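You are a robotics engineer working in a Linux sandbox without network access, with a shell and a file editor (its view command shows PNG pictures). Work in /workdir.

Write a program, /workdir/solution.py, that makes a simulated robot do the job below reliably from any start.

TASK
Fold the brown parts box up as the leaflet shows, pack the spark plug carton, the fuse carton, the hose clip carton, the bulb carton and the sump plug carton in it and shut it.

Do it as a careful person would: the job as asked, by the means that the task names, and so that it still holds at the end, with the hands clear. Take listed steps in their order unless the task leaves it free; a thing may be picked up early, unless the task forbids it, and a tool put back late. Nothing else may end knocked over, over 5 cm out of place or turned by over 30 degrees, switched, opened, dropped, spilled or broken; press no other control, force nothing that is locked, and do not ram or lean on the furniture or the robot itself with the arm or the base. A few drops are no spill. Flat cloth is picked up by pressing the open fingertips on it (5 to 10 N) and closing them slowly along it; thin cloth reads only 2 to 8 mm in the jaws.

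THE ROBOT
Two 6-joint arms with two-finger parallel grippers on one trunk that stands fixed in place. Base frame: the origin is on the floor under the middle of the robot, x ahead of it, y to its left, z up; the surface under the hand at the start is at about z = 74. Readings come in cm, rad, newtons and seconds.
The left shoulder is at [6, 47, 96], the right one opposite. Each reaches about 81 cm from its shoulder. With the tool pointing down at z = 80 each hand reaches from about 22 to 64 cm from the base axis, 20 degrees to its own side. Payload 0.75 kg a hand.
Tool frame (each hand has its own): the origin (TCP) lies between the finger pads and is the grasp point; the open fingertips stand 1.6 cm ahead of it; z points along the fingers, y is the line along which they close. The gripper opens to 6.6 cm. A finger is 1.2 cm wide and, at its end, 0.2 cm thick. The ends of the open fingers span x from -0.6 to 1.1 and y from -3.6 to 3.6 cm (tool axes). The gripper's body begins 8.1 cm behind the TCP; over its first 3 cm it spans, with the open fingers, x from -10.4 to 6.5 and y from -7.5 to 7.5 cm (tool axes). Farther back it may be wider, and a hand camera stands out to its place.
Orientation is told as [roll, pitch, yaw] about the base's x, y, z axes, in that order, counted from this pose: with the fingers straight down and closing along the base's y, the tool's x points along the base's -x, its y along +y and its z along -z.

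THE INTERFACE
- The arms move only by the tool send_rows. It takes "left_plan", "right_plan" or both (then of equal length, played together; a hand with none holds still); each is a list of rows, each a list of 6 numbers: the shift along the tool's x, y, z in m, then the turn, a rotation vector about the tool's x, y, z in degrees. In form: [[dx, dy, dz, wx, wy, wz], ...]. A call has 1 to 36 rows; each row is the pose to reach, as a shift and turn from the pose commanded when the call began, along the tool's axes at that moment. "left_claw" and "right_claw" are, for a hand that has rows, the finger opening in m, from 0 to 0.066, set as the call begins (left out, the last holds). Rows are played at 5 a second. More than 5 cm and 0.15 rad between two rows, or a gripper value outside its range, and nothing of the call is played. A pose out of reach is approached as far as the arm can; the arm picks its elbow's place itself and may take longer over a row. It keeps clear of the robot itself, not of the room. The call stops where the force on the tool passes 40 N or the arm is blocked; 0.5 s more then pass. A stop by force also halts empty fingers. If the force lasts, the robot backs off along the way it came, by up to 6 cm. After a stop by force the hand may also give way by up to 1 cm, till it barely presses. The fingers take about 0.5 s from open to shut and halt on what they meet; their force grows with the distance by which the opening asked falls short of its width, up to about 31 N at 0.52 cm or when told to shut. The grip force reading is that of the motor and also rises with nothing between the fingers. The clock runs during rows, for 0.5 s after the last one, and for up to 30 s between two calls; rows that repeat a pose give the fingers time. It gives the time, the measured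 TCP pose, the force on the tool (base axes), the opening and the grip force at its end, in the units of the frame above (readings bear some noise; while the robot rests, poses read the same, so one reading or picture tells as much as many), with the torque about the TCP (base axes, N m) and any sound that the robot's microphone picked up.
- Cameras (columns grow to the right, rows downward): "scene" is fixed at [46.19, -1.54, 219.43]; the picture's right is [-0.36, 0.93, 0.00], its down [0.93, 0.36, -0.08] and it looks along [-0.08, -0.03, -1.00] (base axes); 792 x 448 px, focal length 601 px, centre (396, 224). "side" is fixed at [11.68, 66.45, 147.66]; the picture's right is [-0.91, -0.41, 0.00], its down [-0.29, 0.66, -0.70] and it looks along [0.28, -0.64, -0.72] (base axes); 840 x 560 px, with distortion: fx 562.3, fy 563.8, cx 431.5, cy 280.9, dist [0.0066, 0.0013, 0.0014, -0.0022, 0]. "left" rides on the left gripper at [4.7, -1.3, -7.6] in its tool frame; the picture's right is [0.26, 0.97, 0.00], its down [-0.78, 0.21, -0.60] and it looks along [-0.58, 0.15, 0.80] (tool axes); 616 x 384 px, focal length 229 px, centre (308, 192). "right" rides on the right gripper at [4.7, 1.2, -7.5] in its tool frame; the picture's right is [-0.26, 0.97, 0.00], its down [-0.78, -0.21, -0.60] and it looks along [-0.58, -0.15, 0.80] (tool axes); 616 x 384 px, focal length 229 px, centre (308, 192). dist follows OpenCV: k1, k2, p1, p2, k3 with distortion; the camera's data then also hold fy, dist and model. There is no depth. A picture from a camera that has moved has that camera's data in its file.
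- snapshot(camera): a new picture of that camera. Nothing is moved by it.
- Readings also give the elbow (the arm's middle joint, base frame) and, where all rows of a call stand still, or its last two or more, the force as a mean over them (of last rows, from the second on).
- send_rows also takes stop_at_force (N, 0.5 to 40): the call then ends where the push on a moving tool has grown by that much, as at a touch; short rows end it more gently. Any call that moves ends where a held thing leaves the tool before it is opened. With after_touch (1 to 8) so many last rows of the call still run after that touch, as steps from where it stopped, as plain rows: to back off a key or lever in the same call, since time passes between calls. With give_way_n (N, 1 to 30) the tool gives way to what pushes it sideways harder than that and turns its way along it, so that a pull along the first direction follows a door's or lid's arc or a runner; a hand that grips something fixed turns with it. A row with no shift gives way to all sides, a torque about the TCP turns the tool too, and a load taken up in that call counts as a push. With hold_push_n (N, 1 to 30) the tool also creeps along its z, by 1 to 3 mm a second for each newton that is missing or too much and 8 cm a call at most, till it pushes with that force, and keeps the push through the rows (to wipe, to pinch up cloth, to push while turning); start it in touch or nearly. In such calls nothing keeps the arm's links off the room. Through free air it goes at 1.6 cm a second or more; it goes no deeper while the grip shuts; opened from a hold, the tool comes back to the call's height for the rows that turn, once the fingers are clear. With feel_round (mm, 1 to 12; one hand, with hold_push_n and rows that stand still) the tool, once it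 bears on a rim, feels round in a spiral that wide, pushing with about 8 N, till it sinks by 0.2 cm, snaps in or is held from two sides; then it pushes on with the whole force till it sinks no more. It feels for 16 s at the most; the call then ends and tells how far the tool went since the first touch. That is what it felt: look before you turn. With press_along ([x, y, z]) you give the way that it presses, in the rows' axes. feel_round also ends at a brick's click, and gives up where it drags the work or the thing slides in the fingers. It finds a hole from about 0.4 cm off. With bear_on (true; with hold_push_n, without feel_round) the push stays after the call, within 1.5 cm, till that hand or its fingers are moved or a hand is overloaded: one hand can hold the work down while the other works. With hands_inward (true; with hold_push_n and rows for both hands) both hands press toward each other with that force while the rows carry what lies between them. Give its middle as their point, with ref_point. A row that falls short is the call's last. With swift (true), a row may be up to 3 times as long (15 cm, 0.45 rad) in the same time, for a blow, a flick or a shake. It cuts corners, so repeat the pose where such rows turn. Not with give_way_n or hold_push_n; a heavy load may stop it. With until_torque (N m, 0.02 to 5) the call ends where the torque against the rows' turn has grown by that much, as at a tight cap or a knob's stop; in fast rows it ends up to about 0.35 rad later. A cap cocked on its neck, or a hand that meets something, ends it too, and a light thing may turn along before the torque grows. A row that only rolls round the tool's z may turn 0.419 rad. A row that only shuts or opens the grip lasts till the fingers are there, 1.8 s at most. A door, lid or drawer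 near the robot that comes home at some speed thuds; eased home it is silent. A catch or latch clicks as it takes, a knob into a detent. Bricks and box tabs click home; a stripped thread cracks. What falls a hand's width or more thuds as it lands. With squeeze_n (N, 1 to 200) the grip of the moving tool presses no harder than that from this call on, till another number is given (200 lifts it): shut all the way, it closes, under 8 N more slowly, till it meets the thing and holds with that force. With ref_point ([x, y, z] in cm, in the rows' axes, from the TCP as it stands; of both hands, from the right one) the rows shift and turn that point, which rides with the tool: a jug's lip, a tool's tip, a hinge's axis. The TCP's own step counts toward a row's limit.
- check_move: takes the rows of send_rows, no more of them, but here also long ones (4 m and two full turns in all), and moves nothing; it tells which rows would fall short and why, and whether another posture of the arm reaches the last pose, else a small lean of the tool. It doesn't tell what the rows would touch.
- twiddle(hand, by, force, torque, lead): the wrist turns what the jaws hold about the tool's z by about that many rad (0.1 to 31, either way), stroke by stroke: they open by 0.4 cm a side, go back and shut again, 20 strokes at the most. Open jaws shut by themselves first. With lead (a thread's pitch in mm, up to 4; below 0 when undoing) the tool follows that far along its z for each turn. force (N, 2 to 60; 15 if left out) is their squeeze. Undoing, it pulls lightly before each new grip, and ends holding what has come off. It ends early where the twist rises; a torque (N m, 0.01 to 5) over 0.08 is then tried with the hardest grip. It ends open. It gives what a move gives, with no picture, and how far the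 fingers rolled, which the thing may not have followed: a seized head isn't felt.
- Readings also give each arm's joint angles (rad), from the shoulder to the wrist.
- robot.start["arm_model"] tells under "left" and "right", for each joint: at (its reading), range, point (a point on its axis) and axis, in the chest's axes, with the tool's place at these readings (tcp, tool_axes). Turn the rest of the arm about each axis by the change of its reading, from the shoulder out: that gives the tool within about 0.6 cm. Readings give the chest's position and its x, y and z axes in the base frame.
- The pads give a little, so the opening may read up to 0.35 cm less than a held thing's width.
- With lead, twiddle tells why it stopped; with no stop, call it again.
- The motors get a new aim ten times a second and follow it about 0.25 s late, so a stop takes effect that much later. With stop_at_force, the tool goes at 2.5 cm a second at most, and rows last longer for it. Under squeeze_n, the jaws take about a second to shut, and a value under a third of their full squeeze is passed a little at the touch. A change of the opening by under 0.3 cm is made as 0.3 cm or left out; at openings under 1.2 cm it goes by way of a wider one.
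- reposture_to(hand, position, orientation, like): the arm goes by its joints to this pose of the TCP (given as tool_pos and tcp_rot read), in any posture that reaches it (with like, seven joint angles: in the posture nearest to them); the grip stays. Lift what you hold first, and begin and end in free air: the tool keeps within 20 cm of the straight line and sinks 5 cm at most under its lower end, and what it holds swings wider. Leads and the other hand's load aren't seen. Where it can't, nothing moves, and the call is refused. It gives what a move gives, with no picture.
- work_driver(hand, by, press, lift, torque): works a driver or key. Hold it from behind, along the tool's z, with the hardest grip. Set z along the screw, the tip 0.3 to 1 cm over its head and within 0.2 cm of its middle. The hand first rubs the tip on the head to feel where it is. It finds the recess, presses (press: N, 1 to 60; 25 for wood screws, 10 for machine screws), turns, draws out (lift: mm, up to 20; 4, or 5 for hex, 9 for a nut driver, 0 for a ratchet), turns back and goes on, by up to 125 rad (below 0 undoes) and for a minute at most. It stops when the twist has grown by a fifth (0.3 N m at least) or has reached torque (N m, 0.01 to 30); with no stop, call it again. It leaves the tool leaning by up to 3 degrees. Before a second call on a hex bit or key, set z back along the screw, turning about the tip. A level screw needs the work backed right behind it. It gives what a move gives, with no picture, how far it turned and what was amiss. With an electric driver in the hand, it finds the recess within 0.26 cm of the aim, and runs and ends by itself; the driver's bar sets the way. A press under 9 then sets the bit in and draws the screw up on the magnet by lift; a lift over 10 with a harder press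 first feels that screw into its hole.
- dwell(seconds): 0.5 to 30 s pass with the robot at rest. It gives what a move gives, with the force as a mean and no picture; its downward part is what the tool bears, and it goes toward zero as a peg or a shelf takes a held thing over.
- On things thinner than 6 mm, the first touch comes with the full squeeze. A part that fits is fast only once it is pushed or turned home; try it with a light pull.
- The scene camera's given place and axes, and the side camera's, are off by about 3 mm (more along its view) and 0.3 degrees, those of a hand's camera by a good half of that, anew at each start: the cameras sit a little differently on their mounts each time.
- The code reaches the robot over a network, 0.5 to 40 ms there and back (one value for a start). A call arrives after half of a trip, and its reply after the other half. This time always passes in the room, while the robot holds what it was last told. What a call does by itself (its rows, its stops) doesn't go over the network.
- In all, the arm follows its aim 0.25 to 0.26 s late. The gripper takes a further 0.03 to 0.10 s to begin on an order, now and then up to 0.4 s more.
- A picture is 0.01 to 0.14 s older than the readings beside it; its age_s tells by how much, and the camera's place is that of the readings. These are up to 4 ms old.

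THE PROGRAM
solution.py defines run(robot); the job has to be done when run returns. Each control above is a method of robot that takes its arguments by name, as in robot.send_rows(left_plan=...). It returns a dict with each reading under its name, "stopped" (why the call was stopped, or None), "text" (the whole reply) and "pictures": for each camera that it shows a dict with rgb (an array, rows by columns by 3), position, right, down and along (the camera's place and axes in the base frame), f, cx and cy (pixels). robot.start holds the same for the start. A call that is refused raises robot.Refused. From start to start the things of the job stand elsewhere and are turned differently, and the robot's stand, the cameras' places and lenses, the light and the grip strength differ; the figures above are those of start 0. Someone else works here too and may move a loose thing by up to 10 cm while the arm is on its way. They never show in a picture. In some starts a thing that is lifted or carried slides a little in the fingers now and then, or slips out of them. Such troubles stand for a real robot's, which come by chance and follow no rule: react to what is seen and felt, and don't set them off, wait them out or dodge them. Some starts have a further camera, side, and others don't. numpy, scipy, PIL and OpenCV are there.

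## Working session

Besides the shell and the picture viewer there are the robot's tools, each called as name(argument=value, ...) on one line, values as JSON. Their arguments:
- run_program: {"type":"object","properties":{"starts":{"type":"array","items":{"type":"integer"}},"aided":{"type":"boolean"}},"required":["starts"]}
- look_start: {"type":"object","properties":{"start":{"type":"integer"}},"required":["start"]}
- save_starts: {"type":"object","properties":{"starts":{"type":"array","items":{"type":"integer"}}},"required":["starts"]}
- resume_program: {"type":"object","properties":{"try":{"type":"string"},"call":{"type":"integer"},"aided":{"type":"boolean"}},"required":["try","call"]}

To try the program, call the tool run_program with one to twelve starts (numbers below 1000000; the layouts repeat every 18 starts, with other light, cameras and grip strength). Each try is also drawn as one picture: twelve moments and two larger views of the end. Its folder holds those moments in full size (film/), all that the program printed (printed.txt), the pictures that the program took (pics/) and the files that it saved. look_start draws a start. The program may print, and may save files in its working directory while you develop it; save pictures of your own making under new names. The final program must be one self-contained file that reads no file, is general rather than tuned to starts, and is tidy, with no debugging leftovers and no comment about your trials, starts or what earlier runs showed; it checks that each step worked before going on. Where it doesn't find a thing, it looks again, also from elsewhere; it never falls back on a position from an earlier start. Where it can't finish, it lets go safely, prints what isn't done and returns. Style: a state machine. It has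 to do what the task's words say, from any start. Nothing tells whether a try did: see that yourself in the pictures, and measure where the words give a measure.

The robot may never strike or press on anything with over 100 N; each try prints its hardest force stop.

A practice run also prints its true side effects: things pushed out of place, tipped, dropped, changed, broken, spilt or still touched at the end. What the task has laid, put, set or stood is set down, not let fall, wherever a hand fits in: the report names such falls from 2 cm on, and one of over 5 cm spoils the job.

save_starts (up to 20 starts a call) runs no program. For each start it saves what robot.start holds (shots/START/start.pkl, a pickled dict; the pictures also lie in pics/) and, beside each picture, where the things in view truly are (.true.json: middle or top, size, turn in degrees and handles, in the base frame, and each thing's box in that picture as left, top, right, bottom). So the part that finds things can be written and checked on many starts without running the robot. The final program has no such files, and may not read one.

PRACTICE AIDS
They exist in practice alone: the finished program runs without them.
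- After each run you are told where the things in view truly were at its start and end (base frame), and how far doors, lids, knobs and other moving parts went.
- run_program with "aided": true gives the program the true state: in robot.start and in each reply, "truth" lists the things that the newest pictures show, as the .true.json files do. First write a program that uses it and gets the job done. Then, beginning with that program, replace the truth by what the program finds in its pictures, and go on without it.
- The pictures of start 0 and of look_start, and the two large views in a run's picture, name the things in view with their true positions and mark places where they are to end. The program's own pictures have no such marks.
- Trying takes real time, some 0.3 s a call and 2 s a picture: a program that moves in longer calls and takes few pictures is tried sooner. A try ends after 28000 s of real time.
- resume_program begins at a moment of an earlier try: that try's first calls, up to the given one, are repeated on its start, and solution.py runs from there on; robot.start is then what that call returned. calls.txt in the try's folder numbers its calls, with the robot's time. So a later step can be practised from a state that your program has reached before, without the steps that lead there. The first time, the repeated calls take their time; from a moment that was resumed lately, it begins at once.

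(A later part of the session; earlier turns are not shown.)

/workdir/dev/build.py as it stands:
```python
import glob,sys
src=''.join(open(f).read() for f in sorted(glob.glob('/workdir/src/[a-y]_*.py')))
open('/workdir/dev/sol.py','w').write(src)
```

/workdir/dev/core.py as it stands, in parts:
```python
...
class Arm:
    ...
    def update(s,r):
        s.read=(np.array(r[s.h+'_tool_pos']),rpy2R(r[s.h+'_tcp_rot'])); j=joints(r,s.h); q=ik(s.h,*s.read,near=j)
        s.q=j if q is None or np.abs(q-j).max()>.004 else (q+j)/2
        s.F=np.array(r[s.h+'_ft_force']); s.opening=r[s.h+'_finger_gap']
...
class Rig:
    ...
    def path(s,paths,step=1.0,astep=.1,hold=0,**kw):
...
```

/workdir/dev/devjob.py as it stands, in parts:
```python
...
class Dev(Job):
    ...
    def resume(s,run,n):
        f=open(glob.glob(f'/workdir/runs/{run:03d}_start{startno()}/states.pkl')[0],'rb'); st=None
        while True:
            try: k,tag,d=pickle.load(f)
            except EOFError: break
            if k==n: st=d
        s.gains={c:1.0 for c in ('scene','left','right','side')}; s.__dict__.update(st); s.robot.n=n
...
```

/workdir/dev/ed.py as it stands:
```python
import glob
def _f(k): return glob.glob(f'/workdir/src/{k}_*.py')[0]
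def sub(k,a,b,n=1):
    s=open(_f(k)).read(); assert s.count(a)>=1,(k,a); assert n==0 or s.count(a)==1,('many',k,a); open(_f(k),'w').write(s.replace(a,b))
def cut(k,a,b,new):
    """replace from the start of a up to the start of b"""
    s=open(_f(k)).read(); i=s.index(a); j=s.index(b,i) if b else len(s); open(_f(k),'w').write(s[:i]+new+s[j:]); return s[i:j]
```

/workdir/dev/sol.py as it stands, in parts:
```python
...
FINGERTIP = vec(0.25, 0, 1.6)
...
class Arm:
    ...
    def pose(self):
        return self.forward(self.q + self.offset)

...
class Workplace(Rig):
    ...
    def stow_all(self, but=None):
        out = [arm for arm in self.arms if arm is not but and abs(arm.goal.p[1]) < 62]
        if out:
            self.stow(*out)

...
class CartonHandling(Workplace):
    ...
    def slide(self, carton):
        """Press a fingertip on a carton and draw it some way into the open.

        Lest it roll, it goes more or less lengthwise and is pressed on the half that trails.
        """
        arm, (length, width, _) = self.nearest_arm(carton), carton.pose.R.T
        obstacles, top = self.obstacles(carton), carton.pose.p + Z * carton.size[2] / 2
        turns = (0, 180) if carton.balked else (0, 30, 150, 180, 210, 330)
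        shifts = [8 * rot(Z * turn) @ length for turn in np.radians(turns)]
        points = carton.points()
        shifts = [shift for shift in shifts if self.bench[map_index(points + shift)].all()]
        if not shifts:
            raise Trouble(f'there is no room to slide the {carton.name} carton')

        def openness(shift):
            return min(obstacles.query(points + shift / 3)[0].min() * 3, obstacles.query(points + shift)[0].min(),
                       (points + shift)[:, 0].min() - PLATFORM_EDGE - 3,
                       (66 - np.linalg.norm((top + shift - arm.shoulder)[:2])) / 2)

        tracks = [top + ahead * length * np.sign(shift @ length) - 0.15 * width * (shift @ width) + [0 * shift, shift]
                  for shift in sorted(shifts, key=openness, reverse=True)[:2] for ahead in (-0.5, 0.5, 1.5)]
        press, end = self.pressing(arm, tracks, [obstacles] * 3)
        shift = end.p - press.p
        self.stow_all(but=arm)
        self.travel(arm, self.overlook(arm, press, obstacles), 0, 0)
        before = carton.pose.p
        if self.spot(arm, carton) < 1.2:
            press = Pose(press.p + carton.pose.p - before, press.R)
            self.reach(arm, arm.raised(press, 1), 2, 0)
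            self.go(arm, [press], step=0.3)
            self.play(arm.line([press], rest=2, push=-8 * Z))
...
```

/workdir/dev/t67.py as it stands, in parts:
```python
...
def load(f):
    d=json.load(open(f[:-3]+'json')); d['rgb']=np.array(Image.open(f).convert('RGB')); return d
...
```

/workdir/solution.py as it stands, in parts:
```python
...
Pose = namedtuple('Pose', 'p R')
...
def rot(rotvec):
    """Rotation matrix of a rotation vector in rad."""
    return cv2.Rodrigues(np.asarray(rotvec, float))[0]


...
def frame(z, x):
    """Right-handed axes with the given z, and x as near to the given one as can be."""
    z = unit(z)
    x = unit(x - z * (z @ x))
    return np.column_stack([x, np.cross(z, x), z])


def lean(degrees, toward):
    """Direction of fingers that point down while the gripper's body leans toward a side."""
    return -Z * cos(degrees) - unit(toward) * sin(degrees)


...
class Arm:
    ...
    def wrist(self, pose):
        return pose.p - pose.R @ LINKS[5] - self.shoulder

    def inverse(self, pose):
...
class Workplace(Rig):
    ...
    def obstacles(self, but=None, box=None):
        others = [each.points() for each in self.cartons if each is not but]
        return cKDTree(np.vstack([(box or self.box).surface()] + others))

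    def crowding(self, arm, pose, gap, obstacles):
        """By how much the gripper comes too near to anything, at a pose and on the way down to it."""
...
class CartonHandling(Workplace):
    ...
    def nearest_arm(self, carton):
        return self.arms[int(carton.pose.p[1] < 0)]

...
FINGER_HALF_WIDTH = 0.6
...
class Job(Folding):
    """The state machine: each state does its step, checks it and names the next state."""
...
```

```bash
cd /workdir/dev; python - <<'E'
from ed import *
sub('e', """                  for shift in sorted(shifts, key=openness, reverse=True)[:2] for ahead in (-0.5, 0.5, 1.5)]
""", """                  for shift in sorted(shifts, key=openness, reverse=True)[:2]
                  for ahead in np.arange(-0.5, carton.size[0] / 2 - 0.7)]
""")
sub('e', """        Lest it roll, it goes more or less lengthwise and is pressed on the half that trails.
""", """        Lest it roll, it goes more or less lengthwise and is pressed off its middle line, against the way it goes.
""")
E
python build.py; awk 'length>120' sol.py
cat > stub.py <<'E'
import sys; sys.path.insert(0,'/workdir/dev')
from devjob import *
@practice
def run(g):
    g.resume(91,46)
    play=g.play
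    def spy(*plans,**o):
        play(*plans,**o)
        a=plans[0].arm
        if a.goal.p[2]<79 and a.push.any():
            tip=a.pose.p+a.pose.R@FINGERTIP
            print('   n',g.robot.n,'tip',tip,'goal tip',a.goal.p+a.goal.R@FINGERTIP,'F',a.force,'push',a.push,'q',a.q,'tilt',math.degrees(math.acos(-a.goal.R[2,2])))
    g.play=spy
    g.cartons[0].balked=False
    for k in range(3): g.slide(g.cartons[0])
    g.stow_all()
E
cp stub.py ../solution.py; tail -3 ../runs/091_start67/calls.txt
```

```text
44 91.7 s send_rows
45 93.9 s send_rows
46 93.9 s snapshot
```

resume_program(try="091_start67", call=46, aided=true)

```text
start 67: the program ran to its end; ended at 94 s after 0 calls; force stops 0; side effects: none; picture: runs/092_start67/film.png
truly, at the start (base frame, cm): brown parts box middle [41.0, -6.7, 74.1], turned 158.0 degrees; spark plug carton middle [63.8, 8.3, 75.1], turned -98.0 degrees; brown parts box inside top [41.0, -6.9, 74.3], turned 158.0 degrees; fuse carton middle [45.0, 23.2, 75.0], turned 165.0 degrees; hose clip carton middle [21.8, 28.9, 75.2], turned -90.0 degrees; bulb carton middle [42.5, -44.6, 75.1], turned 72.0 degrees; sump plug carton middle [25.9, -45.2, 75.1], turned -138.0 degrees; brown parts box right front ear middle [32.9, 7.3, 74.1], turned to -0.0 degrees (shut 90.0, open 0.0); brown parts box lid middle [33.7, -24.9, 74.1], turned to -0.0 degrees (shut 90.0, open 0.0); brown parts box back wall middle [37.3, -16.1, 74.1], turned to -0.0 degrees (shut 90.0, open 0.0); brown parts box left lid wing middle [44.5, -29.6, 74.1], turned to 0.0 degrees (shut 90.0, open 0.0); brown parts box lid flap middle [30.4, -33.4, 74.1], turned to 0.0 degrees (shut 90.0, open 0.0); brown parts box wall top middle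 [45.9, 5.4, 74.1], turned to -0.0 degrees (shut 90.0, open 0.0); brown parts box right lid wing middle [22.8, -20.9, 74.1], turned to 0.0 degrees (shut 90.0, open 0.0); brown parts box inner wall middle [47.0, 8.1, 74.1], turned to -0.0 degrees (shut 90.0, open 0.0); brown parts box left back ear middle [49.2, -20.8, 74.1], turned to 0.0 degrees (shut 90.0, open 0.0)
truly, at the end (base frame, cm): brown parts box middle [41.0, -6.7, 74.1], turned 158.0 degrees; spark plug carton middle [65.8, 1.1, 75.1], turned -98.0 degrees; brown parts box inside top [41.0, -6.9, 74.3], turned 158.0 degrees; fuse carton middle [45.0, 23.2, 75.0], turned 165.0 degrees; hose clip carton middle [21.8, 28.9, 75.2], turned -90.0 degrees; bulb carton middle [42.5, -44.6, 75.1], turned 72.0 degrees; sump plug carton middle [25.9, -45.2, 75.1], turned -138.0 degrees; brown parts box inner wall middle [47.0, 8.1, 74.1], turned to -0.0 degrees (shut 90.0, open 0.0); brown parts box left front ear middle [56.6, -2.2, 74.1], turned to -0.0 degrees (shut 90.0, open 0.0); brown parts box wall top middle [45.9, 5.4, 74.1], turned to -0.0 degrees (shut 90.0, open 0.0); brown parts box front wall middle [44.8, 2.6, 74.1], turned to -0.0 degrees (shut 90.0, open 0.0); brown parts box left side middle [52.9, -11.5, 74.1], turned to 0.0 degrees (shut 90.0, open 0.0); brown parts box right front ear middle [32.9, 7.3, 74.1], turned to -0.0 degrees (shut 90.0, open 0.0); brown parts box right side middle [29.1, -2.0, 74.1], turned to 0.0 degrees (shut 90.0, open 0.0); brown parts box left back ear middle [49.2, -20.8, 74.1], turned to 0.0 degrees (shut 90.0, open 0.0); leaflet middle [72.9, -23.7, 87.3], turned -106.0 degrees
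truly, parts that move: brown parts box right front ear turns from 90 (shut) to 0 (open) degrees: -0 at the start, -0 to -0 on the way, -0 at the end; brown parts box lid turns from 90 (shut) to 0 (open) degrees: -0 at the start, -0 to -0 on the way, -0 at the end; brown parts box back wall turns from 90 (shut) to 0 (open) degrees: -0 at the start, -0 to -0 on the way, -0 at the end; brown parts box left lid wing turns from 90 (shut) to 0 (open) degrees: 0 at the start, 0 to 0 on the way, 0 at the end; brown parts box lid flap turns from 90 (shut) to 0 (open) degrees: 0 at the start, 0 to 0 on the way, 0 at the end; brown parts box wall top turns from 90 (shut) to 0 (open) degrees: -0 at the start, -0 to -0 on the way, -0 at the end; brown parts box right lid wing turns from 90 (shut) to 0 (open) degrees: 0 at the start, 0 to 0 on the way, 0 at the end; brown parts box inner wall turns from 90 (shut) to 0 (open) degrees: -0 at the start, -0 to -0 on the way, -0 at the end
```

```bash
cd /workdir; cp dev/sol_087.py solution.py; cat runs/092_start67/out.txt | cut -c1-250 | tail; cat > dev/t_far.py <<'E'
import sys,pickle,glob; sys.path.insert(0,'/workdir/dev')
from devjob import *
f=open('/workdir/runs/091_start67/states.pkl','rb')
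while True:
    try: k,tag,d=pickle.load(f)
    except EOFError: break
    if k==46: st=d
g=Job.__new__(Job); g.__dict__.update(st); c=g.cartons[0]; arm=g.nearest_arm(c); obs=g.obstacles(c)
length,width,_=c.pose.R.T; top=c.pose.p+Z*c.size[2]/2; print(c.pose.p,length,arm.name)
s=np.sign(length[1])
for ahead in (1.5,2.5,3.5):
  for tilt in (32,42,50):
    for swing in (0,30,-30,60,-60):
        p=top+ahead*s*length
        R = frame(lean(tilt, rot(Z * math.radians(swing)) @ (arm.shoulder - p) * [1, 1, 0]), -X)
        corner = FINGERTIP - X * FINGER_HALF_WIDTH * np.clip(4 * R[2, 0], -1, 1)
        P=Pose(p-R@corner,R); q=arm.inverse(P)
        if q is not None: print(ahead,tilt,swing,round(np.linalg.norm(arm.wrist(P)),1),q,g.crowding(arm,Pose(P.p+0.3*Z,R),0,obs))
E
python dev/t_far.py
```

```text
    try: return getattr(Job,name)(s,*a,**k)
                ~~~~~~~~~~~~~~~~~^^^^^^^^^^
  File "/workdir/dev/sol.py", line 1314, in slide
    press, end = self.pressing(arm, tracks, [obstacles] * 3)
                 ~~~~~~~~~~~~~^^^^^^^^^^^^^^^^^^^^^^^^^^^^^^
  File "/workdir/dev/sol.py", line 998, in pressing
    raise Trouble(f'the {arm.name} hand cannot press at {np.round(tracks[0][0]).tolist()}')
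sol.Trouble: the left hand cannot press at [66.0, 1.0, 76.0]

end @46 t=0 real 0 cpu 1
[65.32  1.17 75.15] [0.13 0.99 0.  ] left
1.5 42 0 60.3 [0.63 1.34 0.38 0.01 0.69 0.77] inf
1.5 50 0 58.3 [0.63 1.2  0.75 0.03 0.33 0.83] inf
2.5 42 0 59.8 [0.62 1.27 0.51 0.01 0.63 0.76] inf
2.5 50 0 57.8 [0.62 1.17 0.8  0.03 0.3  0.81] -0.95
2.5 50 30 60.6 [ 0.76  1.43  0.25 -0.69  0.83  1.13] inf
3.5 42 0 59.4 [0.61 1.23 0.6  0.01 0.58 0.74] inf
3.5 50 0 57.4 [0.61 1.14 0.85 0.03 0.27 0.8 ] -0.95
3.5 50 30 60.1 [ 0.75  1.34  0.45 -0.75  0.75  1.2 ] inf
3.5 50 -30 60.4 [0.47 1.38 0.37 0.74 0.79 0.24] inf
```

```bash
cd /workdir/dev; (timeout 200 python dry2.py 0 13 1 > /tmp/d1.txt 2>&1 &  timeout 200 python dry2.py 0 0 16 > /tmp/d2.txt 2>&1; wait); cat /tmp/d1.txt /tmp/d2.txt | cut -c1-260; diff <(cat src_087/*.py) <(cat ../src/*.py)
```

```text
start 13
The box is folded, packed and shut.
  t 1020 calls 539 pics 124 cpu 35 ['fuse:l:0.1', 'SLIDE hose clip', 'SLIDE hose clip', 'hose clip:l:0.3', 'SLIDE spark plug', 'SLIDE spark plug', 'spark plug:l:2.0', 'fuse:l:2.0', 'hose clip:l:0.3', 'bulb:r:2.0', 'sump plug:r:1.4']
start 1
   sides t 271 apart 3.6 low 3.4 plat 1.9 leaf 60.2 q1 0.96 cart 1.5 
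        leaf sides:1949 bring_box_to:1351 clear_room:1345 set_aside:1289 transfer:1223 row 3/5
The box is folded, packed and shut.
  t 1023 calls 539 pics 120 cpu 25 ['fuse:l:0.7', 'hose clip:l:0.3', 'bulb:r:0.2', 'sump plug:r:0.4', 'spark plug:l:1.8', 'fuse:l:2.1', 'hose clip:l:0.3', 'bulb:r:1.8', 'sump plug:r:1.5']
start 0
The box is folded, packed and shut.
  t 1013 calls 539 pics 120 cpu 26 ['spark plug:l:0.0', 'fuse:l:0.2', 'hose clip:l:0.1', 'bulb:r:0.4', 'spark plug:l:1.4', 'fuse:l:2.1', 'hose clip:l:0.2', 'bulb:r:2.0', 'sump plug:r:1.4']
start 16
The box is folded, packed and shut.
  t 1027 calls 541 pics 120 cpu 24 ['spark plug:l:0.2', 'fuse:l:1.2', 'sump plug:r:0.1', 'bulb:r:0.3', 'spark plug:l:1.4', 'fuse:l:2.0', 'hose clip:l:0.4', 'bulb:r:2.0', 'sump plug:r:1.3']
501a502
>         self.balked = False  # whether it stayed behind when it was last slid
575a577
> FINGER_HALF_WIDTH = 0.6
983c985
<         """Poses in which the closed fingertips press along the first of some tracks that they can.
---
>         """Poses in which the closed fingertips' lower corner presses along the first of some tracks that it can.
985c987,988
<         The obstacles are given for the beginning, the middle and the end of the way.
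---
>         The obstacles are given for the beginning, the middle and the end of the way. Fingers that lean far
>         over grip poorly, so they come last.
987c990,991
<         for points, tilt, swing in product(tracks, (22, 32, 10, 42, 50), (0, 30, -30, 60, -60, 90, -90)):
---
>         choices = [each for tilts in ((22, 32, 10), (42,), (50,)) for each in product(tracks, tilts)]
>         for (points, tilt), swing in product(choices, (0, 30, -30, 60, -60, 90, -90)):
989c993,994
<             poses = [Pose(point - R @ FINGERTIP, R) for point in points]
---
>             corner = FINGERTIP - X * FINGER_HALF_WIDTH * np.clip(4 * R[2, 0], -1, 1)
>             poses = [Pose(point - R @ corner, R) for point in points]
1117c1122
<         paths = {arm: self.pressing(arm, [[box.world((0, y, 0.4)) for box in boxes] for y in choices], obstacles)
---
>         paths = {arm: self.pressing(arm, [[box.world((0, y, CARD)) for box in boxes] for y in choices], obstacles)
1288,1289c1293,1297
<         """Press a fingertip on a carton and draw it some way into the open, along its length lest it roll."""
<         arm = self.nearest_arm(carton)
---
>         """Press a fingertip on a carton and draw it some way into the open.
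> 
>         Lest it roll, it goes more or less lengthwise and is pressed off its middle line, against the way it goes.
>         """
>         arm, (length, width, _) = self.nearest_arm(carton), carton.pose.R.T
1291c1299,1300
<         shifts = [8 * rot(Z * turn) @ carton.pose.R[:, 0] for turn in np.radians((0, 30, 150, 180, 210, 330))]
---
>         turns = (0, 180) if carton.balked else (0, 30, 150, 180, 210, 330)
>         shifts = [8 * rot(Z * turn) @ length for turn in np.radians(turns)]
1302,1303c1311,1313
<         tracks = [top + ahead * unit(shift) + [0 * shift, shift]
<                   for shift in sorted(shifts, key=openness, reverse=True)[:2] for ahead in (-0.9, 0, 0.9)]
---
>         tracks = [top + ahead * length * np.sign(shift @ length) - 0.15 * width * (shift @ width) + [0 * shift, shift]
>                   for shift in sorted(shifts, key=openness, reverse=True)[:2]
>                   for ahead in np.arange(-0.5, carton.size[0] / 2 - 0.7)]
1307c1317
<         self.travel(arm, press, 7, 0)
---
>         self.travel(arm, self.overlook(arm, press, obstacles), 0, 0)
1313,1317c1323,1334
<             self.play(arm.line([press], rest=2, push=-5 * Z))
<             self.play(arm.line([Pose(press.p + shift, press.R)], step=0.7, rest=1, push=unit(shift) - 5 * Z))
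<             self.let_go(arm, 7)
<             carton.pose = Pose(carton.pose.p + shift, carton.pose.R)
<             self.spot(arm, carton)
---
>             self.play(arm.line([press], rest=2, push=-8 * Z))
>             if arm.pose.p[2] > press.p[2] - 0.8:
>                 self.play(arm.line([Pose(press.p + shift, press.R)], step=0.5, rest=1, push=1.8 * unit(shift) - 8 * Z))
>                 carton.pose = Pose(carton.pose.p + shift, carton.pose.R)
>             self.relax(arm)
>             self.go(arm, [arm.raised(arm.goal, 2), self.overlook(arm, arm.goal, obstacles)], step=2, rest=2)
>             carton.balked = self.spot(arm, carton) > 5 and not carton.balked
> 
>     def overlook(self, arm, pose, obstacles):
>         """A pose from which the hand's camera sees what its fingertips touch in another."""
>         backed = Pose(pose.p - 8 * pose.R[:, 2], pose.R)
>         return backed if self.crowding(arm, backed, 0, obstacles) < 0 else arm.raised(pose, 7)
1379d1395
< FINGER_HALF_WIDTH = 0.6
```

```bash
cd /workdir; cp dev/sol.py solution.py; cp dev/sol.py dev/sol_093.py; cp -r src dev/src_093; python -c "import solution; print('ok')"; wc -l solution.py
```

```text
ok
2039 solution.py
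```

run_program(starts=[103,88,89,90,91,92,93,94,95,96,97,98])

```text
start 103: the program ran to its end; ended at 1124 s after 687 calls; force stops 0; side effects: none; picture: runs/093_start103/film.png
truly, at the start (base frame, cm): brown parts box middle [41.0, -6.7, 74.1], turned 158.0 degrees; spark plug carton middle [63.8, 8.3, 75.1], turned -98.0 degrees; brown parts box inside top [41.0, -6.9, 74.3], turned 158.0 degrees; fuse carton middle [45.0, 23.2, 75.0], turned 165.0 degrees; hose clip carton middle [21.8, 28.9, 75.2], turned -90.0 degrees; bulb carton middle [42.5, -44.6, 75.1], turned 72.0 degrees; sump plug carton middle [25.9, -45.2, 75.1], turned -138.0 degrees; brown parts box lid middle [33.7, -24.9, 74.1], turned to -0.0 degrees (shut 90.0, open 0.0); brown parts box left lid wing middle [44.5, -29.6, 74.1], turned to 0.0 degrees (shut 90.0, open 0.0); brown parts box lid flap middle [30.4, -33.4, 74.1], turned to 0.0 degrees (shut 90.0, open 0.0); brown parts box back wall middle [37.3, -16.1, 74.1], turned to -0.0 degrees (shut 90.0, open 0.0); brown parts box left back ear middle [49.2, -20.8, 74.1], turned to 0.0 degrees (shut 90.0, open 0.0); brown parts box right front ear middle [32.9, 7.3, 74.1], turned to -0.0 degrees (shut 90.0, open 0.0); brown parts box right lid wing middle [22.8, -20.9, 74.1], turned to 0.0 degrees (shut 90.0, open 0.0); brown parts box right side middle [29.1, -2.0, 74.1], turned to 0.0 degrees (shut 90.0, open 0.0); brown parts box front wall middle [44.8, 2.6, 74.1], turned to -0.0 degrees (shut 90.0, open 0.0)
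truly, at the end (base frame, cm): brown parts box middle [36.2, 2.2, 74.1], turned -179.0 degrees; spark plug carton middle [40.3, 5.1, 75.4], turned 1.0 degrees; brown parts box inside top [36.2, 2.0, 74.3], turned -179.0 degrees; fuse carton middle [31.8, 4.6, 75.3], turned -179.0 degrees; hose clip carton middle [36.6, -0.8, 75.5], turned -91.0 degrees; bulb carton middle [40.9, -0.5, 75.4], turned 91.0 degrees; sump plug carton middle [31.5, -0.4, 75.4], turned -89.0 degrees; amber lens middle [37.8, 66.2, 75.9], turned -90.0 degrees; clear lens middle [37.8, 75.9, 75.9], turned -90.0 degrees; red lens middle [37.8, 85.6, 75.9], turned -90.0 degrees; chrome bezel middle [48.8, 74.6, 76.0], turned -90.0 degrees; bezel rest middle [48.8, 74.6, 74.8], turned -90.0 degrees
truly, parts that move: brown parts box lid turns from 90 (shut) to 0 (open) degrees: -0 at the start, -1.8 to 94.8 on the way, 94.5 at the end; brown parts box left lid wing turns from 90 (shut) to 0 (open) degrees: 0 at the start, 0 to 154.3 on the way, 91.8 at the end; brown parts box lid flap turns from 90 (shut) to 0 (open) degrees: 0 at the start, -17.9 to 120.2 on the way, 85.3 at the end; brown parts box back wall turns from 90 (shut) to 0 (open) degrees: -0 at the start, -0.4 to 90.7 on the way, 88.6 at the end; brown parts box left back ear turns from 90 (shut) to 0 (open) degrees: 0 at the start, -39.3 to 165 on the way, 97.4 at the end; brown parts box right front ear turns from 90 (shut) to 0 (open) degrees: -0 at the start, -61.1 to 150.6 on the way, 89.6 at the end; brown parts box right lid wing turns from 90 (shut) to 0 (open) degrees: 0 at the start, 0 to 153.3 on the way, 91.2 at the end; brown parts box right side turns from 90 (shut) to 0 (open) degrees: 0 at the start, 0 to 156.6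 on the way, 90.1 at the end
Could not pack the cartons: stopped in row 4 (left hand): the held thing left the tool; the commanded pose is now the measured one
The box is folded, packed and shut.

start 88: the program ran to its end; ended at 1127 s after 692 calls; force stops 0; side effects: none; picture: runs/093_start88/film.png
truly, at the start (base frame, cm): brown parts box middle [41.2, 6.2, 74.1], turned 162.0 degrees; spark plug carton middle [36.1, 35.3, 75.1], turned -131.0 degrees; brown parts box inside top [41.1, 6.1, 74.3], turned 162.0 degrees; fuse carton middle [25.1, 29.9, 75.0], turned -62.0 degrees; hose clip carton middle [49.1, 33.7, 75.2], turned -102.0 degrees; bulb carton middle [29.6, -40.0, 75.1], turned 147.0 degrees; sump plug carton middle [46.3, -32.6, 75.1], turned 28.0 degrees; brown parts box back wall middle [38.1, -3.4, 74.1], turned to -0.0 degrees (shut 90.0, open 0.0); brown parts box lid middle [35.2, -12.4, 74.1], turned to 0.0 degrees (shut 90.0, open 0.0); brown parts box right lid wing middle [23.9, -9.2, 74.1], turned to 0.0 degrees (shut 90.0, open 0.0); brown parts box right back ear middle [25.9, 0.6, 74.1], turned to 0.0 degrees (shut 90.0, open 0.0); brown parts box lid flap middle [32.4, -21.1, 74.1], turned to 0.0 degrees (shut 90.0, open 0.0); brown parts box left lid wing middle [46.2, -16.3, 74.1], turned to 0.0 degrees (shut 90.0, open 0.0); brown parts box left back ear middle [50.3, -7.2, 74.1], turned to 0.0 degrees (shut 90.0, open 0.0); brown parts box right side middle [29.0, 10.2, 74.1], turned to 0.0 degrees (shut 90.0, open 0.0); brown parts box right front ear middle [32.1, 19.7, 74.1], turned to -0.0 degrees (shut 90.0, open 0.0)
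truly, at the end (base frame, cm): brown parts box middle [36.4, 1.7, 74.1], turned -179.0 degrees; spark plug carton middle [40.2, 4.6, 75.4], turned -179.0 degrees; brown parts box inside top [36.4, 1.5, 74.3], turned -179.0 degrees; fuse carton middle [31.6, 4.3, 75.3], turned 1.0 degrees; hose clip carton middle [36.4, -0.9, 75.5], turned -88.0 degrees; bulb carton middle [41.2, -1.1, 75.4], turned -89.0 degrees; sump plug carton middle [31.2, -1.2, 75.4], turned 91.0 degrees; amber lens middle [37.8, 76.2, 75.9], turned -90.0 degrees; clear lens middle [37.8, 85.9, 75.9], turned -90.0 degrees; chrome bezel middle [48.8, 84.6, 76.0], turned -90.0 degrees; red lens middle [37.8, 95.6, 75.9], turned -90.0 degrees; bezel rest middle [48.8, 84.6, 74.8], turned -90.0 degrees
truly, parts that move: brown parts box back wall turns from 90 (shut) to 0 (open) degrees: -0 at the start, -2.9 to 90.7 on the way, 90 at the end; brown parts box lid turns from 90 (shut) to 0 (open) degrees: 0 at the start, -1.5 to 94.2 on the way, 93.5 at the end; brown parts box right lid wing turns from 90 (shut) to 0 (open) degrees: 0 at the start, 0 to 153.7 on the way, 90.9 at the end; brown parts box right back ear turns from 90 (shut) to 0 (open) degrees: 0 at the start, -50.9 to 167 on the way, 98.9 at the end; brown parts box lid flap turns from 90 (shut) to 0 (open) degrees: 0 at the start, -19.4 to 119.4 on the way, 86.3 at the end; brown parts box left lid wing turns from 90 (shut) to 0 (open) degrees: 0 at the start, 0 to 153.2 on the way, 88.7 at the end; brown parts box left back ear turns from 90 (shut) to 0 (open) degrees: 0 at the start, -71.1 to 161.1 on the way, 97.1 at the end; brown parts box right side turns from 90 (shut) to 0 (open) degrees: 0 at the start, 0 to 152.6 on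 the way, 89.6 at the end
Could not pack the cartons: stopped in row 2 (left hand): the held thing left the tool; the commanded pose is now the measured one
The box is folded, packed and shut.

start 89: the program ran to its end; ended at 1124 s after 686 calls; force stops 0; side effects: none; picture: runs/093_start89/film.png
truly, at the start (base frame, cm): brown parts box middle [40.2, -10.6, 74.1], turned -15.0 degrees; spark plug carton middle [26.4, 24.5, 75.1], turned -52.0 degrees; brown parts box inside top [40.2, -10.5, 74.3], turned -15.0 degrees; fuse carton middle [37.0, 37.9, 75.0], turned -91.0 degrees; hose clip carton middle [50.4, 33.4, 75.2], turned 43.0 degrees; bulb carton middle [24.9, -32.1, 75.1], turned 50.0 degrees; sump plug carton middle [47.7, -42.2, 75.1], turned 120.0 degrees; brown parts box left side middle [27.8, -7.2, 74.1], turned to 0.0 degrees (shut 90.0, open 0.0); brown parts box left front ear middle [25.2, -16.8, 74.1], turned to -0.0 degrees (shut 90.0, open 0.0); brown parts box front wall middle [37.5, -20.3, 74.1], turned to -0.0 degrees (shut 90.0, open 0.0); brown parts box wall top middle [36.7, -23.2, 74.1], turned to -0.0 degrees (shut 90.0, open 0.0); brown parts box left back ear middle [30.5, 2.4, 74.1], turned to 0.0 degrees (shut 90.0, open 0.0); brown parts box back wall middle [42.9, -0.9, 74.1], turned to -0.0 degrees (shut 90.0, open 0.0); brown parts box inner wall middle [35.9, -26.0, 74.1], turned to -0.0 degrees (shut 90.0, open 0.0); brown parts box right side middle [52.5, -14.0, 74.1], turned to 0.0 degrees (shut 90.0, open 0.0); brown parts box right front ear middle [49.9, -23.7, 74.1], turned to -0.0 degrees (shut 90.0, open 0.0)
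truly, at the end (base frame, cm): brown parts box middle [35.6, -1.8, 74.1], turned 1.0 degrees; spark plug carton middle [39.2, -3.6, 75.4], turned 180.0 degrees; brown parts box inside top [35.6, -1.7, 74.3], turned 1.0 degrees; fuse carton middle [30.9, -4.6, 75.3], turned 0.0 degrees; hose clip carton middle [35.6, 1.7, 75.5], turned -89.0 degrees; bulb carton middle [40.8, 1.4, 75.4], turned -90.0 degrees; sump plug carton middle [30.5, 0.7, 75.4], turned -89.0 degrees; amber lens middle [37.8, 66.2, 75.9], turned -90.0 degrees; clear lens middle [37.8, 75.9, 75.9], turned -90.0 degrees; red lens middle [37.8, 85.6, 75.9], turned -90.0 degrees; chrome bezel middle [48.8, 74.6, 76.0], turned -90.0 degrees; bezel rest middle [48.8, 74.6, 74.8], turned -90.0 degrees
truly, parts that move: brown parts box left side turns from 90 (shut) to 0 (open) degrees: 0 at the start, 0 to 155.1 on the way, 90.4 at the end; brown parts box left front ear turns from 90 (shut) to 0 (open) degrees: -0 at the start, -59.4 to 150.9 on the way, 89.6 at the end; brown parts box front wall turns from 90 (shut) to 0 (open) degrees: -0 at the start, -0 to 90.6 on the way, 89.5 at the end; brown parts box wall top turns from 90 (shut) to 0 (open) degrees: -0 at the start, -0.5 to 89.4 on the way, 86.8 at the end; brown parts box left back ear turns from 90 (shut) to 0 (open) degrees: 0 at the start, -59.4 to 169.8 on the way, 100.7 at the end; brown parts box back wall turns from 90 (shut) to 0 (open) degrees: -0 at the start, -3 to 90.6 on the way, 87.8 at the end; brown parts box inner wall turns from 90 (shut) to 0 (open) degrees: -0 at the start, -0.2 to 140.1 on the way, 92.5 at the end; brown parts box right side turns from 90 (shut) to 0 (open) degrees: 0 at the start, 0 to 159 on the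 way, 90.3 at the end
The box is folded, packed and shut.

start 90: the program ran to its end; ended at 1206 s after 736 calls; force stops 0; side effects: none; picture: runs/093_start90/film.png
truly, at the start (base frame, cm): brown parts box middle [35.1, 8.7, 74.1], turned -168.0 degrees; spark plug carton middle [30.4, 39.1, 75.1], turned -17.0 degrees; brown parts box inside top [35.2, 8.5, 74.3], turned -168.0 degrees; fuse carton middle [55.8, 24.0, 75.0], turned 50.0 degrees; hose clip carton middle [42.0, 37.2, 75.2], turned 148.0 degrees; bulb carton middle [53.6, -29.9, 75.1], turned -71.0 degrees; sump plug carton middle [38.5, -46.0, 75.1], turned -159.0 degrees; brown parts box lid middle [39.2, -10.5, 74.1], turned to -0.0 degrees (shut 90.0, open 0.0); brown parts box right lid wing middle [27.8, -13.3, 74.1], turned to 0.0 degrees (shut 90.0, open 0.0); brown parts box back wall middle [37.2, -1.2, 74.1], turned to -0.0 degrees (shut 90.0, open 0.0); brown parts box right back ear middle [24.7, -3.8, 74.1], turned to 0.0 degrees (shut 90.0, open 0.0); brown parts box wall top middle [32.4, 21.5, 74.1], turned to -0.0 degrees (shut 90.0, open 0.0); brown parts box front wall middle [33.0, 18.5, 74.1], turned to -0.0 degrees (shut 90.0, open 0.0); brown parts box inner wall middle [31.8, 24.3, 74.1], turned to -0.0 degrees (shut 90.0, open 0.0); brown parts box lid flap middle [41.1, -19.4, 74.1], turned to 0.0 degrees (shut 90.0, open 0.0); brown parts box left front ear middle [45.6, 21.1, 74.1], turned to -0.0 degrees (shut 90.0, open 0.0)
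truly, at the end (base frame, cm): brown parts box middle [35.8, 1.8, 74.1], turned 179.0 degrees; spark plug carton middle [39.7, 4.6, 75.4], turned 0.0 degrees; brown parts box inside top [35.8, 1.6, 74.3], turned 179.0 degrees; fuse carton middle [31.3, 4.2, 75.3], turned -1.0 degrees; hose clip carton middle [35.8, -1.3, 75.5], turned 89.0 degrees; bulb carton middle [40.8, -0.7, 75.4], turned -90.0 degrees; sump plug carton middle [30.6, -0.6, 75.4], turned -90.0 degrees; chrome bezel middle [48.8, 84.6, 76.0], turned -90.0 degrees
truly, parts that move: brown parts box lid turns from 90 (shut) to 0 (open) degrees: -0 at the start, -0.1 to 94.5 on the way, 94.5 at the end; brown parts box right lid wing turns from 90 (shut) to 0 (open) degrees: 0 at the start, 0 to 155.7 on the way, 90.2 at the end; brown parts box back wall turns from 90 (shut) to 0 (open) degrees: -0 at the start, -2.3 to 90.6 on the way, 88.8 at the end; brown parts box right back ear turns from 90 (shut) to 0 (open) degrees: 0 at the start, -61.6 to 167.6 on the way, 99.4 at the end; brown parts box wall top turns from 90 (shut) to 0 (open) degrees: -0 at the start, -0.4 to 94.1 on the way, 91 at the end; brown parts box front wall turns from 90 (shut) to 0 (open) degrees: -0 at the start, -0 to 90.6 on the way, 89.5 at the end; brown parts box inner wall turns from 90 (shut) to 0 (open) degrees: -0 at the start, -0.1 to 139.7 on the way, 88.2 at the end; brown parts box lid flap turns from 90 (shut) to 0 (open) degrees: 0 at the start, -21.8 to 118.2 on the way, 85.2 at the end
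The box is folded, packed and shut.

start 91: the program ran to its end; ended at 1163 s after 717 calls; force stops 0; side effects: none; picture: runs/093_start91/film.png
truly, at the start (base frame, cm): brown parts box middle [36.6, 5.7, 74.1], turned 161.0 degrees; spark plug carton middle [25.6, 29.8, 75.1], turned -7.0 degrees; brown parts box inside top [36.6, 5.5, 74.3], turned 161.0 degrees; fuse carton middle [59.8, 26.0, 75.0], turned 2.0 degrees; hose clip carton middle [41.5, 34.2, 75.2], turned -71.0 degrees; bulb carton middle [38.1, -35.9, 75.1], turned 110.0 degrees; sump plug carton middle [46.0, -34.4, 75.1], turned -59.0 degrees; brown parts box back wall middle [33.3, -3.8, 74.1], turned to -0.0 degrees (shut 90.0, open 0.0); brown parts box lid middle [30.1, -12.8, 74.1], turned to -0.0 degrees (shut 90.0, open 0.0); brown parts box right back ear middle [21.2, 0.5, 74.1], turned to 0.0 degrees (shut 90.0, open 0.0); brown parts box right lid wing middle [19.0, -9.3, 74.1], turned to 0.0 degrees (shut 90.0, open 0.0); brown parts box lid flap middle [27.1, -21.4, 74.1], turned to 0.0 degrees (shut 90.0, open 0.0); brown parts box right side middle [24.5, 9.9, 74.1], turned to 0.0 degrees (shut 90.0, open 0.0); brown parts box left lid wing middle [41.0, -17.0, 74.1], turned to 0.0 degrees (shut 90.0, open 0.0); brown parts box left back ear middle [45.4, -8.0, 74.1], turned to 0.0 degrees (shut 90.0, open 0.0); brown parts box left side middle [48.7, 1.4, 74.1], turned to 0.0 degrees (shut 90.0, open 0.0)
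truly, at the end (base frame, cm): brown parts box middle [35.8, 2.2, 74.1], turned -179.0 degrees; spark plug carton middle [39.6, 5.0, 75.4], turned -179.0 degrees; brown parts box inside top [35.8, 2.0, 74.3], turned -179.0 degrees; fuse carton middle [30.9, 4.7, 75.3], turned 1.0 degrees; hose clip carton middle [35.7, -0.5, 75.5], turned -89.0 degrees; bulb carton middle [40.4, -0.7, 75.4], turned 91.0 degrees; sump plug carton middle [30.7, -0.5, 75.4], turned 91.0 degrees; amber lens middle [37.8, 76.2, 75.9], turned -90.0 degrees; clear lens middle [37.8, 85.9, 75.9], turned -90.0 degrees; chrome bezel middle [48.8, 84.6, 76.0], turned -90.0 degrees; red lens middle [37.8, 95.6, 75.9], turned -90.0 degrees
truly, parts that move: brown parts box back wall turns from 90 (shut) to 0 (open) degrees: -0 at the start, -2.9 to 90.6 on the way, 87.8 at the end; brown parts box lid turns from 90 (shut) to 0 (open) degrees: -0 at the start, -1.3 to 94.7 on the way, 94.7 at the end; brown parts box right back ear turns from 90 (shut) to 0 (open) degrees: 0 at the start, -60.9 to 163.4 on the way, 96.6 at the end; brown parts box right lid wing turns from 90 (shut) to 0 (open) degrees: 0 at the start, 0 to 152.5 on the way, 90.5 at the end; brown parts box lid flap turns from 90 (shut) to 0 (open) degrees: 0 at the start, -19 to 121.6 on the way, 85.1 at the end; brown parts box right side turns from 90 (shut) to 0 (open) degrees: 0 at the start, 0 to 155.5 on the way, 90.1 at the end; brown parts box left lid wing turns from 90 (shut) to 0 (open) degrees: 0 at the start, 0 to 153.3 on the way, 91 at the end; brown parts box left back ear turns from 90 (shut) to 0 (open) degrees: 0 at the start, -73.5 to 155.9 on the way, 92.5 at the end
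The box is folded, packed and shut.

start 92: the program ran to its end; ended at 1061 s after 632 calls; force stops 0; side effects: none; picture: runs/093_start92/film.png
truly, at the start (base frame, cm): brown parts box middle [41.0, 2.0, 74.1], turned 172.0 degrees; spark plug carton middle [27.0, 41.8, 75.1], turned 19.0 degrees; brown parts box inside top [40.9, 1.8, 74.3], turned 172.0 degrees; fuse carton middle [42.8, 44.6, 75.0], turned 35.0 degrees; hose clip carton middle [54.2, 31.7, 75.2], turned 151.0 degrees; bulb carton middle [44.2, -41.0, 75.1], turned -85.0 degrees; sump plug carton middle [33.6, -35.9, 75.1], turned 161.0 degrees; brown parts box right back ear middle [26.9, -6.1, 74.1], turned to 0.0 degrees (shut 90.0, open 0.0); brown parts box right front ear middle [29.7, 13.7, 74.1], turned to -0.0 degrees (shut 90.0, open 0.0); brown parts box right side middle [28.3, 3.8, 74.1], turned to 0.0 degrees (shut 90.0, open 0.0); brown parts box right lid wing middle [26.5, -16.1, 74.1], turned to 0.0 degrees (shut 90.0, open 0.0); brown parts box back wall middle [39.5, -8.0, 74.1], turned to -0.0 degrees (shut 90.0, open 0.0); brown parts box wall top middle [42.9, 14.9, 74.1], turned to -0.0 degrees (shut 90.0, open 0.0); brown parts box inner wall middle [43.3, 17.8, 74.1], turned to -0.0 degrees (shut 90.0, open 0.0); brown parts box front wall middle [42.4, 11.9, 74.1], turned to -0.0 degrees (shut 90.0, open 0.0); brown parts box lid middle [38.2, -17.5, 74.1], turned to -0.0 degrees (shut 90.0, open 0.0)
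truly, at the end (base frame, cm): brown parts box middle [35.5, 1.9, 74.1], turned 178.0 degrees; spark plug carton middle [39.5, 4.7, 75.4], turned -3.0 degrees; brown parts box inside top [35.5, 1.7, 74.3], turned 178.0 degrees; fuse carton middle [30.8, 4.7, 75.3], turned -2.0 degrees; hose clip carton middle [35.3, -1.0, 75.5], turned 88.0 degrees; bulb carton middle [40.4, -1.4, 75.4], turned -92.0 degrees; sump plug carton middle [30.1, -0.8, 75.4], turned -92.0 degrees; amber lens middle [37.8, 76.2, 75.9], turned -90.0 degrees; clear lens middle [37.8, 85.9, 75.9], turned -90.0 degrees; chrome bezel middle [48.8, 84.6, 76.0], turned -90.0 degrees
truly, parts that move: brown parts box right back ear turns from 90 (shut) to 0 (open) degrees: 0 at the start, -59.8 to 166.5 on the way, 98.6 at the end; brown parts box right front ear turns from 90 (shut) to 0 (open) degrees: -0 at the start, -58.2 to 150.8 on the way, 89.6 at the end; brown parts box right side turns from 90 (shut) to 0 (open) degrees: 0 at the start, 0 to 155.2 on the way, 90.3 at the end; brown parts box right lid wing turns from 90 (shut) to 0 (open) degrees: 0 at the start, 0 to 152.5 on the way, 90.1 at the end; brown parts box back wall turns from 90 (shut) to 0 (open) degrees: -0 at the start, -3.2 to 90.6 on the way, 87.8 at the end; brown parts box wall top turns from 90 (shut) to 0 (open) degrees: -0 at the start, -0.3 to 94.7 on the way, 91.1 at the end; brown parts box inner wall turns from 90 (shut) to 0 (open) degrees: -0 at the start, -0 to 139.2 on the way, 88.1 at the end; brown parts box front wall turns from 90 (shut) to 0 (open) degrees: -0 at the start, -0 to 90.6 on the way, 89.5 at the end
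The box is folded, packed and shut.

start 93: the program ran to its end; ended at 1115 s after 691 calls; force stops 0; side effects: none; picture: runs/093_start93/film.png
truly, at the start (base frame, cm): brown parts box middle [38.7, 0.5, 74.1], turned 162.0 degrees; spark plug carton middle [49.2, 24.2, 75.1], turned -124.0 degrees; brown parts box inside top [38.7, 0.4, 74.3], turned 162.0 degrees; fuse carton middle [40.1, 28.9, 75.0], turned -97.0 degrees; hose clip carton middle [33.0, 26.3, 75.2], turned -98.0 degrees; bulb carton middle [30.3, -42.7, 75.1], turned -70.0 degrees; sump plug carton middle [49.6, -41.0, 75.1], turned -22.0 degrees; brown parts box lid middle [32.6, -18.1, 74.1], turned to -0.0 degrees (shut 90.0, open 0.0); brown parts box left lid wing middle [43.6, -22.1, 74.1], turned to 0.0 degrees (shut 90.0, open 0.0); brown parts box inner wall middle [43.8, 15.7, 74.1], turned to -0.0 degrees (shut 90.0, open 0.0); brown parts box wall top middle [42.9, 12.9, 74.1], turned to -0.0 degrees (shut 90.0, open 0.0); brown parts box front wall middle [41.9, 10.1, 74.1], turned to -0.0 degrees (shut 90.0, open 0.0); brown parts box right front ear middle [29.7, 14.1, 74.1], turned to -0.0 degrees (shut 90.0, open 0.0); brown parts box back wall middle [35.6, -9.0, 74.1], turned to -0.0 degrees (shut 90.0, open 0.0); brown parts box left back ear middle [47.7, -13.0, 74.1], turned to 0.0 degrees (shut 90.0, open 0.0); brown parts box lid flap middle [29.7, -26.7, 74.1], turned to 0.0 degrees (shut 90.0, open 0.0)
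truly, at the end (base frame, cm): brown parts box middle [36.0, 1.7, 74.1], turned 176.0 degrees; spark plug carton middle [40.0, 4.2, 75.4], turned 176.0 degrees; brown parts box inside top [36.0, 1.5, 74.3], turned 176.0 degrees; fuse carton middle [31.6, 4.6, 75.3], turned -3.0 degrees; hose clip carton middle [36.0, -1.2, 75.5], turned -94.0 degrees; sump plug carton middle [30.7, -0.5, 75.4], turned 86.0 degrees; amber lens middle [37.8, 71.2, 75.9], turned -90.0 degrees; clear lens middle [37.8, 80.9, 75.9], turned -90.0 degrees; red lens middle [37.8, 90.6, 75.9], turned -90.0 degrees; chrome bezel middle [48.8, 79.6, 76.0], turned -90.0 degrees; bezel rest middle [48.8, 79.6, 74.8], turned -90.0 degrees
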